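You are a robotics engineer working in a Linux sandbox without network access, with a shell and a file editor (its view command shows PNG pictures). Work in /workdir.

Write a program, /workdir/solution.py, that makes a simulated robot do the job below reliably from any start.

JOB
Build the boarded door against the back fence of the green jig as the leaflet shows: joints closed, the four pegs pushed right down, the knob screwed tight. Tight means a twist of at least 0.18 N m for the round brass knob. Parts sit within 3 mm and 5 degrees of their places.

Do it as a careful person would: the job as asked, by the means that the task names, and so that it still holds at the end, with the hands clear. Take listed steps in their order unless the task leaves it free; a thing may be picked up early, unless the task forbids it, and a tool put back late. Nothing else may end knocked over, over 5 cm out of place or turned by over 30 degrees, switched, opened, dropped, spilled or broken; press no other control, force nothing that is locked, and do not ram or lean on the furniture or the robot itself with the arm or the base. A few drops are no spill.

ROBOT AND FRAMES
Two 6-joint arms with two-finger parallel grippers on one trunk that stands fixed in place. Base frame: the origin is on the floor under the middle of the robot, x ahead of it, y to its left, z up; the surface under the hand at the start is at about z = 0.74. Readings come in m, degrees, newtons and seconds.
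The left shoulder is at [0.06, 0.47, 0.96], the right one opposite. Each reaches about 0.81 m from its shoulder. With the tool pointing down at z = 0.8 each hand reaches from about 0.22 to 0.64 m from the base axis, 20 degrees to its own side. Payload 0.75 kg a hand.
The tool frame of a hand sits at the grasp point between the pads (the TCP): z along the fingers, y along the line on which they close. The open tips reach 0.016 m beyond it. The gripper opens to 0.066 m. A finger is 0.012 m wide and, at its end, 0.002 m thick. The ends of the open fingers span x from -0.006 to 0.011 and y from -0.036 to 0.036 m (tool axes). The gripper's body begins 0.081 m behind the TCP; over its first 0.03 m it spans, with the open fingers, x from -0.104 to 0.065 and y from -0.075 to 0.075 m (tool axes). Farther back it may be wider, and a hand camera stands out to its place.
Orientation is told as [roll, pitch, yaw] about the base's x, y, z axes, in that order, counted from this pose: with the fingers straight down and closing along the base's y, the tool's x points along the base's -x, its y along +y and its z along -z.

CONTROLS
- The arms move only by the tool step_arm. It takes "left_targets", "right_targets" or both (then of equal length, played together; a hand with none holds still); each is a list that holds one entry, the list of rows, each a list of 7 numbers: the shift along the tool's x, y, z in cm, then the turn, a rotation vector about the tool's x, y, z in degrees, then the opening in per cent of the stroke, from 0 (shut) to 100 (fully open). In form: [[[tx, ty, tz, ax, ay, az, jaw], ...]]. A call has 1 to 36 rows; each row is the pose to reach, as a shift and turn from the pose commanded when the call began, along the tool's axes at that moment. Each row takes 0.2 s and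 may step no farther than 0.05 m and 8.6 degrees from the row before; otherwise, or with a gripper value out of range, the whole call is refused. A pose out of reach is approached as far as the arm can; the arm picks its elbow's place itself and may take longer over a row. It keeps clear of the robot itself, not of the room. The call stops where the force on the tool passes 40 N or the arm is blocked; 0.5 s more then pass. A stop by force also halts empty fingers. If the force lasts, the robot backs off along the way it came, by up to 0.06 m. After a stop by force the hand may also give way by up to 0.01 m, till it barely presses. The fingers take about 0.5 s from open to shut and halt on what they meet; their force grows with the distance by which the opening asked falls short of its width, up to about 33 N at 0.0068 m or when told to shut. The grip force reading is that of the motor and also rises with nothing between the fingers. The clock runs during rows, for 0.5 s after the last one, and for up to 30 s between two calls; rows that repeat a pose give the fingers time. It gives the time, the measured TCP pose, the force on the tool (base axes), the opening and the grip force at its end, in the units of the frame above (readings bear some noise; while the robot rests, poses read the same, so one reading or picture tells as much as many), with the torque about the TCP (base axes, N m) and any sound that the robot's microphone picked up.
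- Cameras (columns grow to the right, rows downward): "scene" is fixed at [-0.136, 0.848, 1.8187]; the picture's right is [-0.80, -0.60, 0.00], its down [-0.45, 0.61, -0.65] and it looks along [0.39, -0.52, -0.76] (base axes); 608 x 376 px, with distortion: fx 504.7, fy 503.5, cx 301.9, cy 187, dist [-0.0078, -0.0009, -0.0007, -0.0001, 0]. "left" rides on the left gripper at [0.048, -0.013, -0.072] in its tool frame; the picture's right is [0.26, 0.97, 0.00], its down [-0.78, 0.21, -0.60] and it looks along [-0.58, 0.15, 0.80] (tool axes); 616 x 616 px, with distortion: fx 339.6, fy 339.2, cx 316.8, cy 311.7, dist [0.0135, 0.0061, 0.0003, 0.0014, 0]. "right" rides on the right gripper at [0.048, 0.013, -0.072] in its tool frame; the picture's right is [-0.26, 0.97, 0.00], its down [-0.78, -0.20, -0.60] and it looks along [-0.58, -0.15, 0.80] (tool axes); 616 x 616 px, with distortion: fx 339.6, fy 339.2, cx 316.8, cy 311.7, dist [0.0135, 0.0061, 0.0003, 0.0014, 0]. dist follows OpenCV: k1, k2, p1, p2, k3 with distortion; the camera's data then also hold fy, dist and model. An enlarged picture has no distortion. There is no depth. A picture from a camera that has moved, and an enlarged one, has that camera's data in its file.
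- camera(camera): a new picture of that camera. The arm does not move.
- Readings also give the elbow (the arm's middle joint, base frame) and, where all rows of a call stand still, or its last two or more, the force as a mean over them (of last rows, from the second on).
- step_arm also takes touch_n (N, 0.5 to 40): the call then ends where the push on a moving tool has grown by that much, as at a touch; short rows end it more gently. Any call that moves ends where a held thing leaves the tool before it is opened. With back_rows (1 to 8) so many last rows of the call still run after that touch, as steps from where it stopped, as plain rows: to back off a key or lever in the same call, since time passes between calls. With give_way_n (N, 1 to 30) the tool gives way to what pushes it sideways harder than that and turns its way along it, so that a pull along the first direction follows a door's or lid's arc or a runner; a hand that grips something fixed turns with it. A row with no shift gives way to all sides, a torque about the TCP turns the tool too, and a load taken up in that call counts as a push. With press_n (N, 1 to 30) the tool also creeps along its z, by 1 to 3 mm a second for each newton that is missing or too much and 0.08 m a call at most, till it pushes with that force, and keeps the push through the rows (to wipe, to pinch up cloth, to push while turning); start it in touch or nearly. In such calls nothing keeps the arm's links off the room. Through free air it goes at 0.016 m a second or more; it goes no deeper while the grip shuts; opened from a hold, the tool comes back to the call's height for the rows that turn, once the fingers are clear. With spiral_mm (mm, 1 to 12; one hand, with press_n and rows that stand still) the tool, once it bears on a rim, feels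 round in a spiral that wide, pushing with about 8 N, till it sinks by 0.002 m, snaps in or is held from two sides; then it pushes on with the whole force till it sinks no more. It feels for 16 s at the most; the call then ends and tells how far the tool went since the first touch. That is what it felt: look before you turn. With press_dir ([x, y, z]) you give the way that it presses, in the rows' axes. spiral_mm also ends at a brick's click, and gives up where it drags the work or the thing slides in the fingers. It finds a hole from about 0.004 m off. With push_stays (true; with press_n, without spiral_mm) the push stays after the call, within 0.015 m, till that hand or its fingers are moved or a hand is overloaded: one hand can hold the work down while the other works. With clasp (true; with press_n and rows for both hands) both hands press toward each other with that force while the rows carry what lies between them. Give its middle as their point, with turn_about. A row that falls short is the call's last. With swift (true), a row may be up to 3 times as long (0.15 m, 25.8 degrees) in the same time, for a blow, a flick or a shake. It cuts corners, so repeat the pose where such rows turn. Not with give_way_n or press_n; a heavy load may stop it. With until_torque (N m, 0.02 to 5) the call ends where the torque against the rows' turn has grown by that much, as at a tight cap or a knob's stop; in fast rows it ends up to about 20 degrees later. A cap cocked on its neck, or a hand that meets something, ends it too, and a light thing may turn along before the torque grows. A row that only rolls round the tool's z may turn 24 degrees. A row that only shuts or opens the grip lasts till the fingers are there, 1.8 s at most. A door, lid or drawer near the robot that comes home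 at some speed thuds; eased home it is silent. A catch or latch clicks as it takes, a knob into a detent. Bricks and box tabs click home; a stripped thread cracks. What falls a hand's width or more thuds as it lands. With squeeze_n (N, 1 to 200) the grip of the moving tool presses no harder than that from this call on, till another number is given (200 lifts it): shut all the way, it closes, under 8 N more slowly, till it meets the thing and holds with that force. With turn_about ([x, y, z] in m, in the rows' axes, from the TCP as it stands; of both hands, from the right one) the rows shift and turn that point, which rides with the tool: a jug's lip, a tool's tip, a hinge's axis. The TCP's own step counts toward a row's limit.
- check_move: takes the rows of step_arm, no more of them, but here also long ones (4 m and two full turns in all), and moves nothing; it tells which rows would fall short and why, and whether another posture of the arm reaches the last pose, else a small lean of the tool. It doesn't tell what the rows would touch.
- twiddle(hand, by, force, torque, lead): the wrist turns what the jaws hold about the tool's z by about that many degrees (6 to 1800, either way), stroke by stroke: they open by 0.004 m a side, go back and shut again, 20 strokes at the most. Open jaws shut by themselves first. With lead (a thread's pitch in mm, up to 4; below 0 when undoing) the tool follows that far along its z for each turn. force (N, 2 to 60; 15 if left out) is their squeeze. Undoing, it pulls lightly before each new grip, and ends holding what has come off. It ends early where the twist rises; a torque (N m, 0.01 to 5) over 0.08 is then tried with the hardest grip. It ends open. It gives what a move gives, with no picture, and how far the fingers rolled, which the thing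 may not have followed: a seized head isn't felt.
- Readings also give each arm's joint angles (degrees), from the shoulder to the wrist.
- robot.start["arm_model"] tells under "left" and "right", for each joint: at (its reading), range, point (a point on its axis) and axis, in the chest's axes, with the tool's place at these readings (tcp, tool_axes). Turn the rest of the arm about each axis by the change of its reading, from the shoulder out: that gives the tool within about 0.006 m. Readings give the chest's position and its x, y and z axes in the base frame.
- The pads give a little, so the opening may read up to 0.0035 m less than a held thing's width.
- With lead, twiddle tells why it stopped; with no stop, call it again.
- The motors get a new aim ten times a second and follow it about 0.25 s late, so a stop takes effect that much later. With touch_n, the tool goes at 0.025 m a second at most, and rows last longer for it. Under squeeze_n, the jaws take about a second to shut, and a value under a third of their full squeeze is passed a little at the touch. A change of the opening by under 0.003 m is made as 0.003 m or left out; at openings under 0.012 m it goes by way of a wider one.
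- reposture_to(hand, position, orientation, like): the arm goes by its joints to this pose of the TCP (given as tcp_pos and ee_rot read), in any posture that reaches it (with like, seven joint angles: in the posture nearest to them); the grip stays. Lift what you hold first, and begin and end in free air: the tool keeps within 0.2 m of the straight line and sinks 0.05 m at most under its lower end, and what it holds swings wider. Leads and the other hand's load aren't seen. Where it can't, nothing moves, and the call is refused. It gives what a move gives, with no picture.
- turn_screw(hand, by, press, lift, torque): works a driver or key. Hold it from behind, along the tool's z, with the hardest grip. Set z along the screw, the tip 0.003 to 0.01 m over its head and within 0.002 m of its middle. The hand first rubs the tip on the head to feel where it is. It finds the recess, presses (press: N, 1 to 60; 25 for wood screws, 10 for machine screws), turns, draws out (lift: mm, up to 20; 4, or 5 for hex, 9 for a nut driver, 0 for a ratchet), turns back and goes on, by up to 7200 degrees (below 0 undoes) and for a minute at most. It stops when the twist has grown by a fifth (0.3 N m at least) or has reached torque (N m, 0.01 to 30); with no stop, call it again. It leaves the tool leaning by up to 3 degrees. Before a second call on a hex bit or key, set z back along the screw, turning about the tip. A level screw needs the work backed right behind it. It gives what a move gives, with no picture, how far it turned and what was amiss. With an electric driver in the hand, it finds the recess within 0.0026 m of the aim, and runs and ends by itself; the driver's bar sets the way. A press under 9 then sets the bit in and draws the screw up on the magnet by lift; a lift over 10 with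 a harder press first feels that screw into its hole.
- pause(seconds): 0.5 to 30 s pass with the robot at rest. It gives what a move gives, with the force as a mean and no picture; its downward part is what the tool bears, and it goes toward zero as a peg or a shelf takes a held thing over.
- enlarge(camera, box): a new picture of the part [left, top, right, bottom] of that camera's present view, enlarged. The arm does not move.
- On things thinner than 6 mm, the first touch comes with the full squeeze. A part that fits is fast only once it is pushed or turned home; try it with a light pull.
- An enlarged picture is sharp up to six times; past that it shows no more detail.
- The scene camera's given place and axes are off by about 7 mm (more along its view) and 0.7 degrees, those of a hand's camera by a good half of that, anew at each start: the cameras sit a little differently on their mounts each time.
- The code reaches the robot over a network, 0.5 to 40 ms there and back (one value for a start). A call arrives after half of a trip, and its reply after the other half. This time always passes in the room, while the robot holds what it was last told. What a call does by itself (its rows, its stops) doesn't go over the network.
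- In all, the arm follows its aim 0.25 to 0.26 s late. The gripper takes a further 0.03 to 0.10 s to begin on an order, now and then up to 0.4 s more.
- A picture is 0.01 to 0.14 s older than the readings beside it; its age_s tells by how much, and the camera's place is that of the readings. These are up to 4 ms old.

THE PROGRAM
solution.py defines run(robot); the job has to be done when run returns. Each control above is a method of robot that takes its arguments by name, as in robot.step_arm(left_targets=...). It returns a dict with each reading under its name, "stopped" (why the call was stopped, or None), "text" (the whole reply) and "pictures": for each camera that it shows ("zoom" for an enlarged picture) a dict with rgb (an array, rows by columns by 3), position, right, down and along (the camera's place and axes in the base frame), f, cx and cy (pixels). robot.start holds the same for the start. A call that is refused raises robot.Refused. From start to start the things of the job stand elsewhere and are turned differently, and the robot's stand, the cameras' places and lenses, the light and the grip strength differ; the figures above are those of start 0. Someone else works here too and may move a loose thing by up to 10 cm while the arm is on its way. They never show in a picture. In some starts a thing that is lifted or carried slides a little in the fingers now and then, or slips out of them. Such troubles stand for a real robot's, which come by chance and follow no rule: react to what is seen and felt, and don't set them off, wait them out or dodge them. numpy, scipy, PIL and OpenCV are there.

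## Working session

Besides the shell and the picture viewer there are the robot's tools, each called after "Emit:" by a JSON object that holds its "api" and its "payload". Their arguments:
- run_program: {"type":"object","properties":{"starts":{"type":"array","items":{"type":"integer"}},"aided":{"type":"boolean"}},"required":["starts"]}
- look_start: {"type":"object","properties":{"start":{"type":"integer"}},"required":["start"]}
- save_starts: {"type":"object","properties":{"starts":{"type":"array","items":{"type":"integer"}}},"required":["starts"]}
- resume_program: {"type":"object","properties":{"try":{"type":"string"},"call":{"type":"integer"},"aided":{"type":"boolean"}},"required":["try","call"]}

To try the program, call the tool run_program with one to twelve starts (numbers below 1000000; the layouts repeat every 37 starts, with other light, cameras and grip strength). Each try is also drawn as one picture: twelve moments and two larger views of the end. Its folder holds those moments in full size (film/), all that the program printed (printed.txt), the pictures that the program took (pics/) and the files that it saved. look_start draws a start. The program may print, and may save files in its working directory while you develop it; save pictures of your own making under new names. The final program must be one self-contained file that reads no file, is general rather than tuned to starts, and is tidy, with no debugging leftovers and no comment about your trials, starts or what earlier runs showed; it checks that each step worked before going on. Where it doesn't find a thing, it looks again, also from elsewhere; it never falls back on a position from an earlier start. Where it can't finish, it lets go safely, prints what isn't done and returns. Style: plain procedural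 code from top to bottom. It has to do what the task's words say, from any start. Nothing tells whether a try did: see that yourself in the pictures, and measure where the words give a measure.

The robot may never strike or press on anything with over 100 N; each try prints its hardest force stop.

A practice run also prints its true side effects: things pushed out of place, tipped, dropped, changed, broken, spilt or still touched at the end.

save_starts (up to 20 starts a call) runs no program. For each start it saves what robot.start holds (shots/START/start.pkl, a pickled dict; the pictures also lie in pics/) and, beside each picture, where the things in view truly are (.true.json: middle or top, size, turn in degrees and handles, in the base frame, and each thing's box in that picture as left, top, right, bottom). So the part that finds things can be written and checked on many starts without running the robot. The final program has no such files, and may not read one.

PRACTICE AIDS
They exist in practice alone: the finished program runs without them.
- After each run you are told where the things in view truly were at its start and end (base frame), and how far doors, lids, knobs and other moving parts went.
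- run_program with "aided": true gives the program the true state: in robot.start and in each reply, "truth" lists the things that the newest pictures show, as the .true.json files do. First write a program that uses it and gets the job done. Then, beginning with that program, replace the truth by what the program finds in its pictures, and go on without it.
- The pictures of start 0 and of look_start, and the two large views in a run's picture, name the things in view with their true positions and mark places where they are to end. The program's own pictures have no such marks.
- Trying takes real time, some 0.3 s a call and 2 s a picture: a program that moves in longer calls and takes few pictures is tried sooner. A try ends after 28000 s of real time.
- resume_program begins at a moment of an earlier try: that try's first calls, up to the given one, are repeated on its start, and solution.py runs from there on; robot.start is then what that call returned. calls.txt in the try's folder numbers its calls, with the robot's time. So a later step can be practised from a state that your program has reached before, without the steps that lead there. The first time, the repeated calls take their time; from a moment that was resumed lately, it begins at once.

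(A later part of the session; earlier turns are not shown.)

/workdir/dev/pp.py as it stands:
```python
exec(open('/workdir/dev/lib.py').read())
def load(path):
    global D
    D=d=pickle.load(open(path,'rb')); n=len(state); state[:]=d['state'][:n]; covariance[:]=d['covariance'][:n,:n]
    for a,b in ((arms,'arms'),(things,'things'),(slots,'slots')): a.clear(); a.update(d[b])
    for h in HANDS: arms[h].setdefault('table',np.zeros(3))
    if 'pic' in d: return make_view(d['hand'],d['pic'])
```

```bash
cd /workdir; cat src/55_plan.py src/65_survey.py src/90_job.py dev/wrap.py dev/x5.py
```

```text
# ------------------------------------------------------------------ planning

CRUISING = TABLE + 64 * MM
TIP = np.array([3.5, 0, 16]) * MM
BODY = MM * np.array(
    [(x, y, z) for z, count in ((-81, 13), (-135, 6))
     for x in np.linspace(-104, 65, count + 1) for y in np.linspace(-75, 75, count)]
    + [(x, y, -62) for x in (32, 45, 58, 70) for y in range(-30, 31, 12)])
# Until the leaflet is found, the hands keep out of this room behind the jig.
LEAFLET_ROOM = dict(normals=np.array([(-0.891, 0, 0.454), (0, 1, 0), (0, -1, 0), UP]),
                    offsets=np.array([-35, 360, 360, 260]) * MM)
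PLATFORM = prism(rect(-500, 190, -900, 900), 0, 835)
TABLE_TOP = dict(normals=UP[None], offsets=np.array([TABLE]))


def tool_at(tip, yaw, lean, roll=0.0):
    """The tool's pose with the middle of its fingertips at that point."""
    axes = rz(yaw) @ rx(roll) @ ry(lean) @ DOWN
    return frame(tip - axes @ TIP, axes)


def random_axes(most_tilt):
    bearing, yaw = RANDOM.uniform(-np.pi, np.pi, 2)
    return rz(bearing) @ ry(most_tilt * RANDOM.random() ** 0.7) @ rz(yaw) @ DOWN


def finger_points(opening, shares=(0, 0.1, 0.2, 0.3, 0.4, 0.55, 0.75, 1, 1.3, 1.7)):
    return np.vstack([finger(opening, side, share) for share in shares for side in (-1, 1)])


def obstacles(ignore=()):
    """The faces of all that stands about, and where each solid's faces begin."""
    solids = [(TABLE_TOP, frame()), (PLATFORM, frame())]
    if 'jig' in things and 'leaflet' not in things:
        solids.append((LEAFLET_ROOM, pose_of('jig')))
    solids += [(solid, pose_of(name)) for name in things for solid in SHAPES[name]['solids']
               if name not in ignore and not things[name]['held_by']]
    normals = [solid['normals'] @ pose[:3, :3].T for solid, pose in solids]
    offsets = [solid['offsets'] + n @ pose[:3, 3] for (solid, pose), n in zip(solids, normals)]
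    return np.vstack(normals), np.concatenate(offsets), np.cumsum([0] + [*map(len, offsets)])[:-1]


def gaps(points, world):
    """How far each point is from the nearest obstacle."""
    normals, offsets, firsts = world
    return np.maximum.reduceat(points @ normals.T - offsets, firsts, axis=1).min(1)


def strain(hand, pose):
    """A cost that grows toward the ends of the joints' ranges."""
    q = readings_for(hand, pose)
    room = np.minimum(q - JOINT_LOW, JOINT_HIGH - q)
    return np.exp(-room / (9 * DEG)).sum() if room.min() > 0 else np.inf


def in_reach(hand, pose):
    """The pose, leant outward by a few degrees where the arm would be too straight to be steady."""
    outward = unit((pose[:3, 3] - SHOULDER[hand]) * [1, 1, 0])
    for lean in np.arange(14) * DEG:
        leant = frame(pose[:3, 3], turn_between(-UP, np.sin(lean) * outward - np.cos(lean) * UP) @ pose[:3, :3])
        if readings_for(hand, leant)[2] > JOINT_LOW[2] + 13 * DEG * (lean < 4.5 * DEG):
            break
    return leant


def trouble_at(hand, pose, opening, world, room=2 * MM):
    """The cost of a pose: the arm's strain, the hand's lack of room, and earlier bumps there."""
    cost = strain(hand, pose) + 2 * sum(np.linalg.norm(pose[:2, 3] - bump) < 12 * MM for bump in bumps)
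    if cost < np.inf:
        fingers = gaps(apply(pose, finger_points(opening)), world).min()
        body = gaps(apply(pose, BODY), world).min()
        cost += 0.4 * (max(0, room - fingers) + max(0, 7 * MM - body)) / MM
        cost += 0.15 * max(0, 15 * MM + room - body) / MM
    return cost


def cheapest(options, what):
    """The option with the least cost, which comes first in each."""
    best = min(options, key=lambda option: option[0], default=[np.inf])
    if best[0] > 20:
        raise Trouble('no way to ' + what)
    return best[1:]


def distance_to(hand, pose):
    return np.abs(readings_for(hand, pose) - arms[hand]['q']) @ [1, 1, 1, 0.5, 0.5, 0.3]


def raised(pose, height):
    return shifted(pose, height * UP)


def held_by(hand):
    return [name for name in things if things[name]['held_by'] == hand]


def points_on(hand):
    """Points on a hand and on what it holds, in the tool's axes."""
    points = [finger_points(arms[hand]['opening'], (0, 0.5, 1)), BODY]
    for name in held_by(hand):
        box = [(x, y, z) for x in (-0.5, 0, 0.5) for y in (-0.5, 0.5) for z in (0, 1)]
        points.append(apply(inverse(tool_pose(hand)) @ pose_of(name), box * SHAPES[name]['size']))
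    return np.vstack(points)


def cruise(hand, goal):
    """Take the tool over the things until it is above a pose.

    A round load would roll far if it fell, so it is carried slowly, and close over what lies below."""
    points, world = points_on(hand), obstacles()
    gently = any(name not in BARS for name in held_by(hand))
    tops = relief(1) if gently else np.full(CELLS.shape[:2], CRUISING, np.float32)
    floor = np.max([grown(tops, 12 + 5 * k) + (14 - 10 * k) * MM for k in range(1 + 4 * gently)], 0)

    def lifted(pose, dip=0.0):
        low = apply(pose, points)
        return raised(pose, max(-dip, (height_in(floor, low).clip(max=CRUISING) - low[:, 2]).max()))

    if off_by(hand, lifted(tool_pose(hand))) > 5 * MM:
        go(hand, lifted(tool_pose(hand)))
    options, dip = [], gently * 0.7 * np.linalg.norm((goal - tool_pose(hand))[:2, 3])
    for level, bow in ((1, 0), (1, 0.04), (1, 0.1), (0.6, 0), (0.6, 0.05), (0, 0), (0, 0.06)):
        inward = bow * unit((SHOULDER[hand] - goal[:3, 3]) * [1, 1, 0])
        path = way_to(hand, lifted(goal), (14 if gently else 35) * MM, level, lambda pose, share: lifted(
            shifted(pose, np.sin(np.pi * share) * inward), dip * min(share, 1 - share)))
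        beyond = max(np.max([JOINT_LOW - path, path - JOINT_HIGH]) - 3 * DEG, 0)
        gap = min(gaps(apply(tool_pose(hand, q), points), world).min() for q in path)
        options.append((beyond / DEG + 0.3 * max(0, 12 * MM - gap) / MM + 2 * (1 - level) + 5 * bow, path))
        if options[-1][0] < 0.6:
            break
    follow(hand, min(options, key=lambda option: option[0])[1])
    learn(hand)


def travel(hand, goal, within=4 * MM):
    """Take the tool to a pose, with the other arm at rest."""
    other = HANDS[hand == 'left']
    if off_by(other, rest_pose(other)) > 0.08:
        cruise(other, rest_pose(other))
    if off_by(hand, goal) > 0.02:
        cruise(hand, goal)
    if off_by(hand, goal) > within:
        go(hand, goal, within)


def viewpoints(hands, points, distance, steep, bearing):
    """Hands and poses, with their costs, from which the camera shows these points."""
    world, middle, options = obstacles(), points.mean(0), []
    before = np.reshape([camera_of(glance)[:3, 3] for glance in glances[-3:]], (-1, 3))
    for hand in hands:
        arm, eye = arms[hand], mount(hand)
        for _ in range(700):
            axes = random_axes(50 * DEG)
            ray = axes @ eye[:3, :3] @ unit(np.r_[RANDOM.normal([0, 0.15], 0.15), 1])
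            pose = frame(middle - distance * RANDOM.uniform(0.9, 1.2) * ray - axes @ eye[:3, 3], axes)
            cost = trouble_at(hand, pose, STROKE, world, 25 * MM)
            if cost == np.inf:
                continue
            cost += 0.3 * max(0, CRUISING - apply(pose, finger_points(STROKE, [0]))[:, 2].min()) / MM
            seen = apply(inverse(pose @ eye), points)
            cost += 5 * (1 - lookup(arm['window']['clear'], project(arm['window'], seen)).mean())
            cost += ((np.arcsin(-ray[2]) - steep) / (22 * DEG)) ** 2 + 0.25 * distance_to(hand, pose)
            cost += 0.8 * np.exp(-((before - (pose @ eye)[:3, 3]) ** 2).sum(1) / (0.4 * distance) ** 2).sum()
            if bearing is not None:
                cost += 2 * (1 + np.cos(np.arctan2(ray[1], ray[0]) - bearing))
            options.append((cost, hand, pose))
    return [option for option in options if option[0] < 20]


def look_at(points, distance, steep=70 * DEG, bearing=None, hands=HANDS):
    """A picture of these points, from that far, that steeply and from that side."""
    hand, pose = cheapest(viewpoints(hands, np.array(points), distance, steep, bearing)
                          or viewpoints(hands, np.array(points), distance + 0.15, steep, bearing), 'look there')
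    travel(hand, pose, 0.02)
    set_jaws(hand, STROKE)
    return look(hand)


def corners_of(*names):
    return np.vstack([apply(pose_of(name), solid['corners'])
                      for name in names for solid in SHAPES[name]['solids']])


def find_jig():
    plate = dict(SHAPES['jig'], solids=[prism(rect(-265, 0, -140, 140), 0, 1)])
    for hand in HANDS:
        for x, y, z in ((0.38, 0.12, 1.0), (0.34, 0.2, 1.08), (0.4, 0.05, 1.05)):
            travel(hand, frame([x, y * SIDE[hand], z], rz(-15 * DEG * SIDE[hand]) @ ry(20 * DEG) @ DOWN), 0.02)
            view = look(hand)
            if hand == 'left' or 'jig' not in things:
                _, x, y, _ = best_places(chart('green', PLATE - TABLE), plate, [0], 1)[0]
                anchor('jig', frame([x, y, PLATE]), lying(25, 2))
                if not track(view, ['jig'], 0.65):
                    del things['jig']
                    continue
            elif not track(view, ['jig'], 0.65):
                continue
            for steep in (55, 75):
                track(look_at(corners_of('jig'), 0.3, steep * DEG, hands=[hand]), ['jig'])
            break
    if 'jig' not in things:
        raise Trouble('the jig cannot be found')


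def find_leaflet():
    """Find the leaflet behind the jig, to keep clear of it."""
    picture = np.minimum(1, 2.5 * chart('warm', 12 * MM) + 1.5)
    x, y = (CELLS - pose_of('jig')[:2, 3]).transpose(2, 0, 1)
    picture[(x < 0.02) | (x > 0.18) | (np.abs(y) > 0.4)] = 0
    _, x, y, yaw = best_places(picture, SHAPES['leaflet'], np.arange(-14, 15) * DEG, 1)[0]
    guess = frame([x, y, TABLE], rz(yaw))
    for _ in range(3):
        things.pop('leaflet', None)
        view = look_at(apply(guess, [(0, y, 0) for y in (-0.24, -0.18, 0, 0.18, 0.24)]), 0.36, 50 * DEG)
        track(view, list(things))
        anchor('leaflet', guess, spread(np.array([10, 30, 0.1]), np.array([0.05, 0.05, 1.5])))
        if track(view, ['leaflet'], 0.55):
            break


def swap_names(one, other):
    poses = pose_of(one), pose_of(other)
    anchor(one, poses[1], lying(2, 1))
    anchor(other, poses[0], lying(2, 1))


def survey():
    """Find the jig and all that stands about it."""
    find_jig()
    sweep(pose_of('jig')[:3, 3], 2)
    for name in list(SHAPES)[1:]:
        find_leaflet() if name == 'leaflet' else find(name)
    stud = [colour_at(glances, 'wood', apply(pose_of(name), np.outer([26, 29, 32], UP) * MM)).mean()
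            for name in ('plain stile', 'studded stile')]
    note('stud', np.array(stud) * 100)
    if stud[0] < stud[1]:
        swap_names('plain stile', 'studded stile')
    for one, other in (('left rail', 'right rail'), ('first pale board', 'last pale board')):
        if jig_place(one)[1] < jig_place(other)[1]:
            swap_names(one, other)


# ------------------------------------------------------------------- the job

def put_down(hand, name):
    """Set a thing down that is still in the fingers after a step has failed."""
    place = things[name]['taken_from']
    if name in BARS and pose_of(name)[2, 3] > PLATE + 5 * MM:
        travel(hand, holding_at(hand, name, raised(place, 20 * MM)))
        glide(hand, holding_at(hand, name, place), 5 * MM)
    elif name not in BARS and not near_seat(name):
        set_down(hand, name, place if fallen(place) else in_jig(-234, 70 * SIDE[hand]))


def free_hands():
    """Put down what the hands hold and bring both to rest."""
    for hand in sorted(HANDS, key=lambda hand: -off_by(hand, rest_pose(hand))):
        call('pause', seconds=1)
        for name in held_by(hand):
            width = SHAPES[name]['size'][1]
            try:
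                if arms[hand]['opening'] > width - 5 * MM:
                    put_down(hand, name)
            except Trouble as trouble:
                print('While putting down the %s, %s.' % (name, trouble))
            if held_by(hand):
                let_go(hand, name, width + 8 * MM, lying(5, 5))
        if arms[hand]['jaw'] == 0:
            set_jaws(hand, arms[hand]['opening'] + 6 * MM)
        glide(hand, raised(tool_pose(hand), 40 * MM), 10 * MM)
        cruise(hand, rest_pose(hand))
        wake(hand)


def locate(name):
    """See where a thing has got to after a failure; a round one may have stayed on its seat."""
    if name not in BARS:
        loosen_door(lying(4, 1))
        near = name in things and np.linalg.norm(pose_of(name)[:3, 3] - seat_of(name)) < 35 * MM
        if near and see_on_seat(name) < np.inf:
            return
    find_again(name)


def persist(step, name):
    """Do a step with a thing; after a failure, find the thing again and start the step anew."""
    bumps.clear()
    failures = 0
    while failures < 7:
        try:
            if failures:
                free_hands()
            if failures or name not in things:
                locate(name)
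            return step(name)
        except Trouble as trouble:
            print('The %s takes another try: %s.' % (name, trouble))
            failures += 1 if name in things else 3
    raise Trouble('the %s could not be fitted' % name)


def close_door():
    """Press the finished door against the back fence, and measure that it is there."""
    for _ in range(3):
        for side in (1, -1):
            close_joints(side)
        loosen_door(lying(4, 1))
        inspect('studded stile')
        if shortfalls('studded stile').max() < 2:
            return
    raise Trouble('the door does not lie against the back fence')


STEPS = ([(fit_bar, name) for name in BARS] + [(fit_peg, name) for name in PEGS]
         + [(fit_rose, 'rose'), (fit_knob, 'knob')])


def run(robot):
    link['robot'], to_do = robot, list(STEPS)
    for hand in HANDS:
        start_arm(hand, robot.start)
    try:
        for hand in HANDS:
            wake(hand)
        survey()
        while to_do:
            persist(*to_do[0])
            del to_do[0]
        close_door()
        print('The door is built.')
    except Trouble as trouble:
        print('Stopped, because %s.  Not fitted: %s.' % (trouble, ', '.join(name for _, name in to_do) or 'nothing'))
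    try:
        free_hands()
    except Trouble as trouble:
        print('The hands are not at rest: %s.' % trouble)

# ======================= development wrapper =======================
import pickle, time, os
np.set_printoptions(precision=1, suppress=True, linewidth=200)
DEV = dict(calls=0, pics=0, t=0, truth={})
def ab(n): return ''.join(w[0] for w in n.split())
def note(*a): trace('#', *a)
def trace(*a):
    with open('trace.txt', 'a') as f: print('c%d t%.0f' % (DEV['calls'], DEV['t']), *[('%.1f' % x if isinstance(x, float) else x) for x in a], file=f)
_call = call
def call(control, **k):
    r = _call(control, **k); DEV['calls'] += 1; DEV['t'] = r.get('t', DEV['t'])
    if control == 'camera':
        DEV['pic'] = r['pictures'][k['camera']]
        for t in r.get('truth') or []: DEV['truth'][len(DEV['truth'])] = t
        DEV['seen'] = r.get('truth')
    if r.get('stopped'): trace('STOP', r['stopped'])
    for l in r['text'].split('\n'):
        if 'sound' in l.lower() or 'heard' in l.lower(): trace(l)
    DEV['reply'] = r
    if DEV['calls'] > DEV.get('limit', 1400): raise RuntimeError('too many calls')
    return r
def snapshot():
    return dict(state=state.copy(), covariance=covariance.copy(), arms=arms, things=things, slots=slots, rnd=RANDOM.bit_generator.state, calls=DEV['calls'], memory=globals().get('memory'))
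def restore(d):
    state[:] = d['state']; covariance[:] = d['covariance']; RANDOM.bit_generator.state = d['rnd']
    for a, b in ((arms, 'arms'), (things, 'things'), (slots, 'slots')): a.clear(); a.update(d[b])
    if d.get('memory') is not None: memory.clear(); memory.update(d['memory'])
    DEV['calls'] = d['calls']
def door_truth():
    T = {}
    for t in DEV.get('seen') or []:
        c = apply(inverse(pose_of('jig')), t['centre']) / MM
        if ('stile' in t['name'] or 'rail' in t['name']) and abs(c[1]) < 130: T[ab(t['name']) + '+-'[int(c[1] < -50)]] = round(c[0], 1)
    return ' '.join('%s%.0f' % i for i in T.items())
def checkpoint(tag):
    d = snapshot(); d['recent'] = []
    pickle.dump(d, open('cp_%s.pkl' % tag.replace(' ', '_'), 'wb')); trace('# done', tag, door_truth())
def overlay(view, scale=1.3):
    im = cv2.resize(view['rgb'].clip(0, 255).astype(np.uint8), None, fx=scale, fy=scale, interpolation=cv2.INTER_CUBIC)
    sc = scene_in(view, things)
    for s, C in sc:
        for u, v in (visible_edges(view, s, C, sc)[1] + .5) * scale - .5: cv2.circle(im, (int(u * 16), int(v * 16)), 10, (255, 0, 255), -1, cv2.LINE_AA, 4)
    return np.ascontiguousarray(im[::-1, ::-1, ::-1])
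_look = look
def look(hand):
    v = _look(hand); DEV['pics'] += 1; v['n'] = DEV['calls']
    d = snapshot(); d['arms'] = {h: {k: x for k, x in a.items() if k != 'window'} for h, a in arms.items()}
    d['covariance'] = d['covariance'].astype(np.float64)
    pickle.dump(dict(d, hand=hand, pic=DEV['pic'], seen=DEV['seen']), open('look%04d.pkl' % v['n'], 'wb'))
    return v
_measure = measure
def measure(view, names):
    f = _measure(view, names); trace('  v%d' % view.get('n', 0), ' '.join('%s:%.2f' % (ab(n), x) for n, x in zip(names, f['found'])), '/%.0f' % f['surprise']); return f
_track = track
def track(view, *a, **k):
    r = _track(view, *a, **k); cv2.imwrite('o%04d.jpg' % view.get('n', 0), overlay(view))
    if DEV.get('seen') and view.get('n') == DEV['calls']:
        out = []
        for n in r:
            if n == 'jig': continue
            c = apply(pose_of(n), SHAPES[n]['size'][2] / 2 * UP); t = min(DEV['seen'], key=lambda t: np.linalg.norm(c[:2] - t['centre'][:2]))
            if np.linalg.norm(c[:2] - t['centre'][:2]) < .015: out.append('%s(%.1f,%.1f)' % (ab(n), *((c - t['centre'])[:2] / MM)))
        if out: trace('    err', *out)
    return r
_track_best = track_best
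def track_best(view, name, *a, **k):
    r = _track_best(view, name, *a, **k); cv2.imwrite('o%04d.jpg' % view.get('n', 0), overlay(view)); return r
_glide = glide
def glide(h, T, *a, **k):
    _glide(h, T, *a, **k)
    trace('glide', h, T[:3, 3] / MM, 'miss', (tool_pose(h)[:3, 3] - T[:3, 3]) / MM, np.linalg.norm(untwist(inverse(T) @ tool_pose(h))[3:]) / DEG, 'F', arms[h]['force'], 'o', arms[h]['opening'] / MM)
def truth_poses(truth):
    out={}; pegs=list(PEGS); jy = pose_of('jig')[1, 3]
    for t in truth:
        c=np.array(t['centre']); y=t['yaw']*DEG; n=t['name']; p=np.r_[c[:2],t['foot_top_z'][0]]
        if n=='plain stile': out[n]=frame(p,rz(y+np.pi))
        elif n=='studded stile': out[n]=frame(p,rz(y))
        elif n=='door rail': out['left rail' if c[1]>jy else 'right rail']=frame(p,rz(y-np.pi/2))
        elif n=='dark door board': out['dark board']=frame(p,rz(y))
        elif n=='pale door board': out['first pale board' if c[1]>jy else 'last pale board']=frame(p,rz(y))
        elif n in('peg block','knob block'): out[n]=frame(p,rz(y))
        elif n=='walnut peg' and t['tilt']==0: out[pegs.pop(0)]=frame(p)
        elif n=='brass knob rose' and 'rose' in SHAPES: out['rose']=frame(p)
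        elif n=='round brass knob' and 'knob' in SHAPES: out['knob']=frame(p)
    return out
def seen_truth(): return list({(t['name'], tuple(t['centre'])): t for t in DEV['truth'].values()}.values())
def report(names):
    note(' '.join('%s(%.1f,%.1f,%.1f)' % (ab(n), *jig_place(n)[:2], wrap(heading(pose_of(n)) - heading(pose_of('jig'))) / DEG) for n in names))
def resume(robot, path):
    link['robot'] = robot; d = pickle.load(open('/workdir/runs/' + path, 'rb')); restore(d); glances[:] = d['recent']
_send = send
def send(h, aims):
    try: _send(h, aims)
    finally:
        with open('sends.pkl', 'ab') as f:
            a = arms[h]; pickle.dump(dict(n=DEV['calls'], hand=h, aim=aims[-1], q=a['q'], F=a['force'], M=a['moment'], ways=a.get('ways'), learnt=a['learnt'].copy()), f)
def resume_look(robot, run, n):
    link['robot'] = robot; w = pickle.load(open('/workdir/runs/%s/cp_survey.pkl' % run, 'rb'))['arms']
    restore(pickle.load(open('/workdir/runs/%s/look%04d.pkl' % (run, n), 'rb')))
    for h in HANDS: arms[h]['window'] = w[h]['window']
    DEV['limit'] = DEV['calls'] + 450

def vs_truth(names):
    TR = seen_truth(); out = []
    for n in names:
        if n not in things or n == 'jig' or not TR: continue
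        P = pose_of(n); c = apply(P, SHAPES[n]['size'][2] / 2 * UP + [.0965 * (n == 'leaflet'), 0, 0]); t = min(TR, key=lambda t: np.linalg.norm(c[:2] - t['centre'][:2]))
        y = {'plain stile': 180, 'studded stile': 0, 'door rail': -90}.get(t['name']); e = np.linalg.norm(c[:2] - t['centre'][:2]) / MM
        bad = (y is not None and abs(wrap(heading(P) - (t['yaw'] + y) * DEG)) > 1) or ('stile' in n and n != t['name'])
        out.append('%s%.0f%s' % (ab(n), e, '!!' * int(bad)))
    return ' '.join(out)
_survey = survey
def survey():
    _survey(); checkpoint('survey'); print('  ', vs_truth(things), 'pics', DEV['pics'], 'cpu %.0f' % time.process_time(), 'MB', resource.getrusage(resource.RUSAGE_SELF).ru_maxrss // 1024)
import resource
_persist = persist
def persist(step, name):
    trace('=====', name); _persist(step, name); checkpoint(name)
```

```bash
cd /workdir; cat src/80_round.py
```

```text
# ------------------------------------------------- the pegs, the rose, the knob
# For each kind: the height at which the pads take it, how far the tips go past
# that point, how wide the jaws open for it, and its tilt and its foot's height
# when it has fallen over.

ROUND = {
    'peg': dict(height=28, overlap=4, opening=26, fallen=(90, 5)),
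    'rose': dict(height=2.5, overlap=3, opening=50, fallen=(0, 0)),
    'knob': dict(height=21, overlap=9, opening=46, fallen=(70, 7.5)),
}
HOLES = [('plain stile', 110), ('plain stile', -110), ('studded stile', -110), ('studded stile', 110)]
SPINS = [frame(axes=rz(angle * DEG)) for angle in range(0, 360, 15)]


def kind_of(name):
    return ROUND[name.split()[0]]


def fallen(pose):
    return pose[2, 2] < 0.8


def round_grips(name):
    """Grips on a round thing, with their costs and leans; the knob sits on the tool's axis."""
    kind, grips = kind_of(name), []
    steep = [45, 55, 65, 75, 90, 105, 120] if fallen(pose_of(name)) else []
    for lean in (0, 4, 7, *np.outer([10, 20, 30, 40, 50] + steep, [1, -1]).ravel()):
        axes = ry(-lean * DEG) @ DOWN
        pad = TIP * [name != 'knob' or abs(lean) > 7, 0, 1] - kind['overlap'] * MM * UP
        grips.append(((-35 < lean < -5) + 2.2 * (lean == 7), lean,
                      frame(kind['height'] * MM * UP - axes @ pad, axes)))
    return grips


def best_spin(hand, name, place, grip, world):
    """The cost and the pose of the best way round to hold a round thing at a place."""
    poses = [pointing(place[:3, 3], place[:3, 2]) @ spin @ grip for spin in SPINS]
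    options = [(np.inf, None)]
    for pose in sorted((pose for pose in poses if pose[2, 2] < -0.4), key=lambda pose: strain(hand, pose))[:12]:
        stretched = np.exp((JOINT_LOW[2] - readings_for(hand, pose)[2]) / (9 * DEG))
        cost = (np.arccos(min(1, -pose[2, 2])) / (38 * DEG)) ** 2 + (6 if name == 'knob' else 0.5) * stretched
        options.append((cost + trouble_at(hand, pose, kind_of(name)['opening'] * MM, world), pose))
    return min(options, key=lambda option: option[0])


def stops_for(name):
    """Places to take a thing afresh: standing on the plate, and if it has fallen, lying on the boards."""
    tilt, foot = kind_of(name)['fallen']
    beds = [in_jig(-140, y, 16 + foot, yaw) @ frame([-15 * MM, 0, 0], ry(tilt * DEG))
            for y in (-50, 50) for yaw in range(0, 360, 30) if fallen(pose_of(name))]
    return [in_jig(-234, y) for y in (-70, 0, 70)], beds


def plan_round(name, place, most_lean):
    """The hand and tool pose to take a thing with, and a stop if it cannot go straight to its place."""
    world, pose = obstacles([name]), pose_of(name)
    choices = [(hand, *grip) for hand in HANDS for grip in round_grips(name)]
    extra = np.array([cost for _, cost, _, _ in choices])

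    def costs_at(where):
        return np.array([best_spin(hand, name, where, grip, world)[0] for hand, _, _, grip in choices])

    take = costs_at(pose) + extra
    ways = [(costs_at(place) + [0 if abs(lean) <= most_lean else np.inf for _, _, lean, _ in choices], None)]
    for stops in stops_for(name):
        onward = np.min([costs for costs, _ in ways], 0)
        for stop in stops if (take + onward).min() > 3 else []:
            there = costs_at(stop)
            ways.append((there + (there + extra + onward).min() + 1, stop))
    options = [((take + costs).min(), (take + costs).argmin(), stop) for costs, stop in ways]
    note('plan', name, [('%.1f' % o[0], *map(str, choices[o[1]][0:3:2])) for o in options[:4] + sorted(options[4:], key=lambda o: o[0])[:1]])
    choice, stop = cheapest(options, 'move the ' + name)
    hand, _, _, grip = choices[choice]
    return hand, best_spin(hand, name, pose, grip, world)[1], stop


def take_round(hand, name, tool):
    grip = inverse(pose_of(name)) @ tool
    back = np.r_[0, 0, -1.0]

    def above(distance):
        pose = pose_of(name) @ grip
        return shifted(pose, distance * MM * unit(pose[:3, :3] @ back + UP))

    travel(hand, above(35))
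    set_jaws(hand, (kind_of(name)['opening'] + 14) * MM)
    view = look(hand)
    track(view, [other for other in things if other != name])
    if not track_small(view, name, [(None, lying(1.5, 0)), (None, spread(3, 4))]):
        raise Trouble('the %s is not there' % name)
    set_jaws(hand, kind_of(name)['opening'] * MM)
    go(hand, above(16), 1.8 * MM)
    go(hand, above(0), 1.3 * MM, 8 * MM)
    close_on(hand, name)
    glide(hand, raised(tool_pose(hand), 22 * MM), 6 * MM)


def carrying(hand, name, point, axis=UP):
    """The tool's pose that brings a held thing's foot to that point, and its axis that way."""
    pose = pose_of(name)
    return holding_at(hand, name, frame(point, turn_between(pose[:3, 2], axis) @ pose[:3, :3]))


def bring_over(hand, name, target, below, axis=UP):
    """Hold a round thing just over the point that target() gives on the things below."""
    grip = inverse(pose_of(name)) @ tool_pose(hand)
    tool, = cheapest([best_spin(hand, name, pointing(target(), axis), grip, obstacles())], 'carry the ' + name)
    beyond = unit(-tool[:3, 0] * [1, 1, 0]) * (SHAPES[name]['size'][0] - 10 * MM)
    travel(hand, in_reach(hand, shifted(tool, beyond + 14 * MM * UP)))
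    loosen_door(lying(1.5, 0.4))
    for height in (7, 3):
        view = look(hand)
        track(view, ['jig', *below], 0.5)
        see_in_hand(view, name)
        note('over', name, (pose_of(name)[:3, 3] - target()) / MM, np.arccos(pose_of(name)[2, 2]) / DEG)
        go(hand, carrying(hand, name, target() + height * MM * UP, axis), 1.5 * MM, 6 * MM)


def set_down(hand, name, place):
    """Stand or lay a round thing down, to take it afresh."""
    foot, axis = place[:3, 3], place[:3, 2]
    bring_over(hand, name, lambda: foot, list(BARS) if fallen(place) else [], axis)
    glide(hand, carrying(hand, name, foot - 0.7 * MM * UP, axis), 1.5 * MM)
    foot = np.r_[pose_of(name)[:2, 3], foot[2]]
    set_jaws(hand, kind_of(name)['opening'] * MM)
    anchor(name, pointing(foot, axis), spread(1.5, 4) if fallen(place) else lying(1.5, 0))
    go(hand, raised(tool_pose(hand), 25 * MM), pace=10 * MM)


def fetch(name, place, most_lean=60):
    """Get a round thing into a hand that can bring it to its place."""
    for _ in range(4):
        hand, tool, stop = plan_round(name, place, most_lean)
        take_round(hand, name, tool)
        if stop is None:
            return hand
        set_down(hand, name, stop)
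    raise Trouble('no good grip on the ' + name)


def lower_in(hand, name, mouth, below, enough):
    """Dip a held thing at the mouth of its seat until it goes in that many millimetres."""
    for offsets in ([0, 0, 1.2, -1.2], [0, 1.2j, -1.2j, 0], [2, -2, 2j, -2j], [0, 0, 0, 0]):
        bring_over(hand, name, mouth, below)
        for offset in offsets:
            aside = offset * np.exp(1j * heading(tool_pose(hand)))
            point = mouth() + np.array([aside.real, aside.imag, 0]) * MM
            if offset or np.linalg.norm(pose_of(name)[:3, 3] - point - 3 * MM * UP) > MM:
                go(hand, carrying(hand, name, point + 3 * MM * UP), 0.9 * MM, 4 * MM)
            a = (pose_of(name)[:3, 3] - mouth()) / MM
            glide(hand, carrying(hand, name, point - (enough + 3) * MM * UP), 2 * MM)
            note('  dip', a, '->', (pose_of(name)[:3, 3] - mouth()) / MM, arms[hand]['force'])
            if pose_of(name)[2, 3] < mouth()[2] - enough * MM:
                return
            glide(hand, carrying(hand, name, point + 5 * MM * UP), 4 * MM)
    raise Trouble('the %s does not go in' % name)


def stile_of(name):
    return HOLES[PEGS.index(name)][0] if name in PEGS else 'studded stile'


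def seat_of(name, rise=0.0):
    """The point so many millimetres over that at which the foot of a round thing belongs."""
    x, y, z = (HOLES[PEGS.index(name)][1], 5, 0) if name in PEGS else (0, 0, 20 if name == 'rose' else 25)
    return apply(pose_of(stile_of(name)), np.array([x, y, z + rise]) * MM)


def near_seat(name):
    x, y, z = (pose_of(name)[:3, 3] - seat_of(name)) / MM
    return np.hypot(x, y) < 9 and z < (17 if name in PEGS else 13) and pose_of(name)[2, 2] > 0.95


def loosen_door(doubt):
    """Allow for the door's having slid on the plate, all in one piece."""
    parts = [name for name in things if name.split()[0] in ROUND and 'block' not in name
             and not things[name]['held_by'] and near_seat(name)]
    loosen('studded stile', doubt)
    for name in built_before('studded stile') + parts:
        fasten(name, pose_of(name), lying(0.5, 0.2), 'studded stile')


def see_on_seat(name, hand=None):
    """How many millimetres a thing that was let go stands over its seat; infinite if it is not there."""
    stile = stile_of(name)
    for count in range(3):
        around = seat_of(name, 20) + 25 * MM * np.r_[np.eye(3), -np.eye(3)]
        view = look(hand) if hand and not count else look_at(around, 0.15, 50 * DEG)
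        del things[name]
        loosen_door(lying(1 + 2 * count, 0.3))
        track(view, ['jig', *BARS], 0.55)
        for rise, doubt in ((0, 2), (11, 4), (5, 6)):
            fasten(name, frame(seat_of(name, rise)), spread(np.array([0.4, 0.4, doubt]), 0.2 + rise / 8), stile)
            if track(view, [name], 0.7) and pose_of(name)[2, 3] > seat_of(name, -3)[2]:
                note('rise', name, (pose_of(name)[:3, 3] - seat_of(name)) / MM)
                return (pose_of(name)[2, 3] - seat_of(name)[2]) / MM
    anchor(name, frame(seat_of(name, 45)), lying(9, 0))
    return np.inf


def close_joints(side):
    """Press the door toward the back fence, in line with the rail on that side."""
    push('studded stile', (min(-200, jig_place('studded stile')[0] - 20), 80 * side), -200, 20, 12)


def tap(name):
    """Push a peg down with shut fingertips; gives the hand that did it."""
    world, options = obstacles([name]), []
    for hand in HANDS:
        for lean in range(0, 51, 10):
            axes = ry(-lean * DEG) @ DOWN
            grip = frame(36 * MM * UP - axes @ (TIP + [3.5 * MM * (lean > 0), 0, 0]), axes)
            cost, pose = best_spin(hand, name, frame(pose_of(name)[:3, 3]), grip, world)
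            options.append((cost + (lean / 38) ** 2, hand, pose))
    hand, pose = cheapest(options, 'push down ' + name)
    travel(hand, raised(pose, 12 * MM))
    set_jaws(hand, 0)
    go(hand, raised(pose, 4 * MM), 1.2 * MM, 4 * MM)
    glide(hand, raised(pose, PLATE - pose_of(name)[2, 3]), 2 * MM, -15 * UP)
    note('tap', (tool_pose(hand)[:3, 3] - pose[:3, 3]) / MM, arms[hand]['force'])
    go(hand, raised(pose, 12 * MM), pace=6 * MM)
    set_jaws(hand, 30 * MM)
    return hand


def fit_peg(name):
    hand = None
    if not near_seat(name):
        hand = fetch(name, frame(seat_of(name)))
        lower_in(hand, name, lambda: seat_of(name, 20), [stile_of(name)], 3.5)
        foot = np.r_[pose_of(name)[:2, 3], PLATE] + 0.7 * MM * AHEAD
        glide(hand, carrying(hand, name, foot), 3 * MM, 1.5 * AHEAD - UP)
        note('  down', (pose_of(name)[:3, 3] - seat_of(name)) / MM, arms[hand]['force'])
        let_go(hand, name, 30 * MM, lying(1, 0))
        go(hand, raised(tool_pose(hand), 22 * MM), pace=10 * MM)
    for attempt in range(4):
        rise = see_on_seat(name, hand)
        if rise < 0.8:
            return
        if rise == np.inf:
            break
        if rise > 5 or attempt:
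            close_joints(np.sign(jig_place(name)[1]))
        hand = tap(name)
    raise Trouble('the %s does not go right down' % name)


def fit_rose(name):
    hand = None
    if not near_seat(name) or see_on_seat(name) > 3:
        hand = fetch(name, frame(seat_of(name, 5)))
        lower_in(hand, name, lambda: seat_of(name, 15), ['studded stile'], 3)
        foot = np.r_[pose_of(name)[:2, 3], seat_of(name, 4)[2]] + 0.5 * MM * AHEAD
        glide(hand, carrying(hand, name, foot), 2 * MM)
        note('  down', (pose_of(name)[:3, 3] - seat_of(name)) / MM, arms[hand]['force'])
        let_go(hand, name, 50 * MM, lying(1, 0))
        go(hand, raised(tool_pose(hand), 25 * MM), pace=10 * MM)
    if see_on_seat(name, hand) > 3:
        raise Trouble('the rose is not down on the stile')


def on_knob(hand):
    """The tool's pose on the knob's axis, as upright as the arm can reach, rolled as it is."""
    pose = in_reach(hand, frame(pose_of('knob')[:3, 3] + 28 * MM * UP, DOWN))
    return pose @ frame(axes=rz(arms[hand]['q'][5] - readings_for(hand, pose)[5]))


def twist_felt(hand, angle):
    """Roll the wrist to an angle in degrees; gives the torque against it."""
    roll_to(hand, angle * DEG)
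    return -arms[hand]['moment'] @ tool_pose(hand)[:3, 2]


def take_knob_afresh(hand, idle):
    """Open, roll back, look, and grip the knob again; notes the wrist's own friction in idle."""
    if held_by(hand):
        let_go(hand, 'knob', 44 * MM, lying(1, 0))
    roll_to(hand, -168 * DEG)
    idle += [twist_felt(hand, angle) for angle in (-162, -156)]
    view = look(hand)
    loosen_door(lying(2, 0.3))
    fasten('knob', frame([*seat_of('knob')[:2], pose_of('knob')[2, 3]]),
           spread(np.array([0.3, 0.3, 1.5]), 0.2), 'studded stile')
    if 'knob' not in track(view, ['jig', 'studded stile', 'knob'], 0.55):
        raise Trouble('the knob is not on the stud')
    if off_by(hand, on_knob(hand)) > 1.5 * MM:
        go(hand, on_knob(hand), 1.3 * MM, 4 * MM)
    close_on(hand, 'knob')


def tight(twists):
    """Whether the last readings are well over the 0.18 N m that is asked for."""
    return len(twists) >= 3 and np.mean(twists[-3:]) > 0.25


def screw_knob(hand):
    """Turn the knob, stroke by stroke, until it is down and tight; the pads slip before the thread strips."""
    idle, arms[hand]['squeeze'] = [], 26
    for _ in range(14):
        take_knob_afresh(hand, idle)
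        rise, felt = (pose_of('knob')[2, 3] - seat_of('knob')[2]) / MM, []
        angle = arms[hand]['aim'][5] / DEG
        while angle < 160 and len(felt) < 7 and not tight(felt):
            angle = min(160, angle + (5 if felt else 16 if rise < 1.6 else 80))
            twist_now = twist_felt(hand, angle) - np.mean(idle)
            felt = felt + [twist_now] if twist_now > 0.11 else []
            if felt: note('   twist', angle, twist_now * 100, (pose_of('knob')[:3, 3] - seat_of('knob')) / MM)
        note('knob', rise, angle, np.mean(idle) * 100, np.array(felt) * 100, jig_place('studded stile'))
        if tight(felt) and rise < 2:
            break
        if len(felt) == 7:
            arms[hand]['squeeze'] += 5
    else:
        raise Trouble('the knob does not come tight')
    arms[hand]['squeeze'] = 200
    let_go(hand, 'knob', 50 * MM, lying(1, 0))
    go(hand, raised(tool_pose(hand), 30 * MM), pace=10 * MM)


def fit_knob(name):
    if near_seat(name):
        hand = min(HANDS, key=lambda hand: np.linalg.norm(seat_of(name) - SHOULDER[hand]))
        travel(hand, raised(on_knob(hand), 30 * MM))
        set_jaws(hand, 44 * MM)
        go(hand, on_knob(hand), 2 * MM, 6 * MM)
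    else:
        hand = fetch(name, frame(seat_of(name, 7)), 7)
        lower_in(hand, name, lambda: seat_of(name, 10), ['studded stile', 'rose'], 2.5)
        see_in_hand(look(hand), name)
        if not near_seat(name):
            raise Trouble('the knob is beside the stud')
        roll_to(hand, min(160 * DEG, arms[hand]['aim'][5] + 110 * DEG))
    screw_knob(hand)
    if see_on_seat(name, hand) > 1.5:
        raise Trouble('the knob is not down on the rose')
```

```bash
cd /workdir; ls runs | tail -12; for s in 14 9; do d=$(ls -d runs/*034*start$s 2>/dev/null | head -1); echo $d; grep -n -B7 -A6 STOP $d/trace.txt | cut -c1-220 | head -40; done; cat dev/g2.py
```

```text
033_start3
033_start4
033_start5
033_start6
033_start9
034_start12
034_start13
034_start14
034_start19
034_start3
034_start6
034_start9
runs/034_start14
161-c182 t480 glide left [420.9  -6.8 826.9] miss [-0.3  0.8 -2.2] 0.6 F [ 0.4 -0.9 -5.1] o 39.3
162-c184 t483 glide left [418.7  -6.  785.8] miss [ 0.  -0.6  0.9] 0.2 F [-6.3  4.8  0. ] o 39.3
163-c185 t483   v185 j:0.70 /1
164-c185 t483   v185 ps:0.86 /0
165-c186 t484 glide left [418.7  -6.  777.7] miss [ 0.3  0.8 -1.8] 0.4 F [-0.1 -0.4  1.2] o 39.3
166-c187 t486 glide left [418.7  -6.  777.7] miss [-0.3 -0.4  1. ] 0.3 F [-2.7  3.3 -1.1] o 39.3
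167-c188 t489 glide left [485.7  -6.1 776.8] miss [-17.8  -1.4  -2.4] 3.8 F [-23.5  22.8  11.4] o 40.3
168:c189 t491 STOP stopped in row 8 (left hand): the force on the tool passed its limit at 40 N (the readings are from after the stop); the commanded pose is now the measured one
169-c192 t496 glide left [467.9  -8.1 814.8] miss [ 2.6 -2.7 16.1] 1.7 F [ 1.  -0.8 -2.7] o 47.9
170-c196 t505 glide right [ 290.6 -465.8 1038. ] miss [-0.7 -0.3  1.6] 0.1 F [-1.  -0.1 -3. ] o 66.0
171-c201 t514   v201 j:0.98 /1
172-c201 t514   v201 ps:0.90 /1
173-c201 t514 # grip plain stile 1.3
174-c206 t529   v206 j:0.90 ss:0.58 /8
runs/034_start9
445-c472 t1265   v472 j:0.79 /3
446-c472 t1265   v472 ps:0.85 /0
447-c472 t1265   v472 ps:0.86 /1
448-c472 t1265   v472 ps:0.79 /0
449-c473 t1267 glide left [417.8  -0.1 774.6] miss [ 1.5 -0.1  0.5] 0.3 F [ 0.9 -0.9  0.3] o 39.4
450-c474 t1268 glide left [417.8  -0.1 774.6] miss [-0.8  0.7 -1.7] 0.2 F [ 6.7 -6.8 -6.1] o 39.4
451-c475 t1269 glide left [417.8  -0.1 774.6] miss [-0.6  0.8 -1.2] 0.4 F [ 0.5 -0.1 -4.6] o 39.4
452:c476 t1273 STOP stopped in row 14 (left hand): the force on the tool passed its limit at 40 N (the readings are from after the stop); the commanded pose is now the measured one
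453-c479 t1278 glide left [467.6  -0.7 809.5] miss [ 3.9 -4.7 18.2] 2.3 F [ 1.9 -2.2 -4. ] o 47.7
454-c483 t1286 glide right [ 296.8 -462.1 1039.6] miss [-2.3  0.  -0.9] 0.5 F [ 0.7  0.6 -3. ] o 66.0
455-c488 t1296   v488 j:0.80 /1
456-c488 t1296   v488 ps:0.86 /1
457-c488 t1296 # grip plain stile 1.6
458-c491 t1300   v491 j:0.93 ss:0.54 /2
--
1430-c1395 t3144 glide right [ 682.5 -269.   797.1] miss [ 0.7  0.4 -0. ] 0.2 F [-6.4 -2.2  2.3] o 49.5
1431-c1396 t3145 glide right [ 686.7 -269.1  781.6] miss [-0.6  0.1 -1.8] 0.3 F [-9.9 -4.1  2.7] o 49.5
1432-c1397 t3146 glide right [ 686.7 -269.1  781.6] miss [ 1.5 -0.4  2.7] 0.4 F [ 6.7  2.4 -3.1] o 49.5
1433-c1398 t3147 glide right [ 686.7 -269.1  781.6] miss [-1.1 -1.  -2.9] 0.7 F [-2.3 -2.1  2.1] o 49.5
1434-c1399 t3148 glide right [ 686.7 -269.1  781.6] miss [0.9 0.6 0.5] 0.4 F [11.5  4.2 -3.4] o 49.5
1435-c1402 t3152 glide right [ 687.8 -268.9  804.7] miss [-0.3 -0.2  0.1] 0.1 F [ 7.2  2.8 -3.9] o 28.6
1436-c1403 t3154 glide right [ 687.5 -269.1  820.6] miss [-0.2 -0.4  0.5] 0.2 F [-1.3 -0.5 -4. ] o 28.6
1437:c1404 t3156 STOP stopped in row 6 (right hand): the held thing left the tool; the commanded pose is now the measured one
1438-c1407 t3161 glide right [ 633.7 -216.5  862.4] miss [ 4.4  2.7 19.1] 2.1 F [ 1.2  0.8 -3.8] o 40.0
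1439-c1411 t3169 glide left [ 296.9  460.6 1040.3] miss [-0.7  0.  -0.8] 0.3 F [-0.2 -0.3 -3.8] o 25.5
1440-c1416 t3177   v1416 kb:0.85 /8
1441-c1416 t3177     err kb(-4.5,-0.7)
1442-c1418 t3180   v1418 j:0.96 /4
1443-c1420 t3183   v1420 j:0.98 /0
exec(open('/workdir/dev/pp.py').read())
for p in sorted(glob.glob('/workdir/runs/03[034]_*/cp_survey.pkl'))+['/workdir/runs/034_start12/look0159.pkl']:
    D=pickle.load(open(p,'rb')); D.pop('pic',None); pickle.dump(D,open('/tmp/l.pkl','wb')); load('/tmp/l.pkl')
    out=[]
    for n in things:
        if n in BARS or 'block' in n:
            z=corners_of(n)[:,2]; T=pose_of(n); b=(apply(T,SHAPES[n]['solids'][0]['corners']*[1,1,0])[:,2]-TABLE)/MM
            if abs(b).max()>.6: out.append('%s %.1f..%.1f'%(n,b.min(),b.max()))
    print(p.split('/')[3],out)
```

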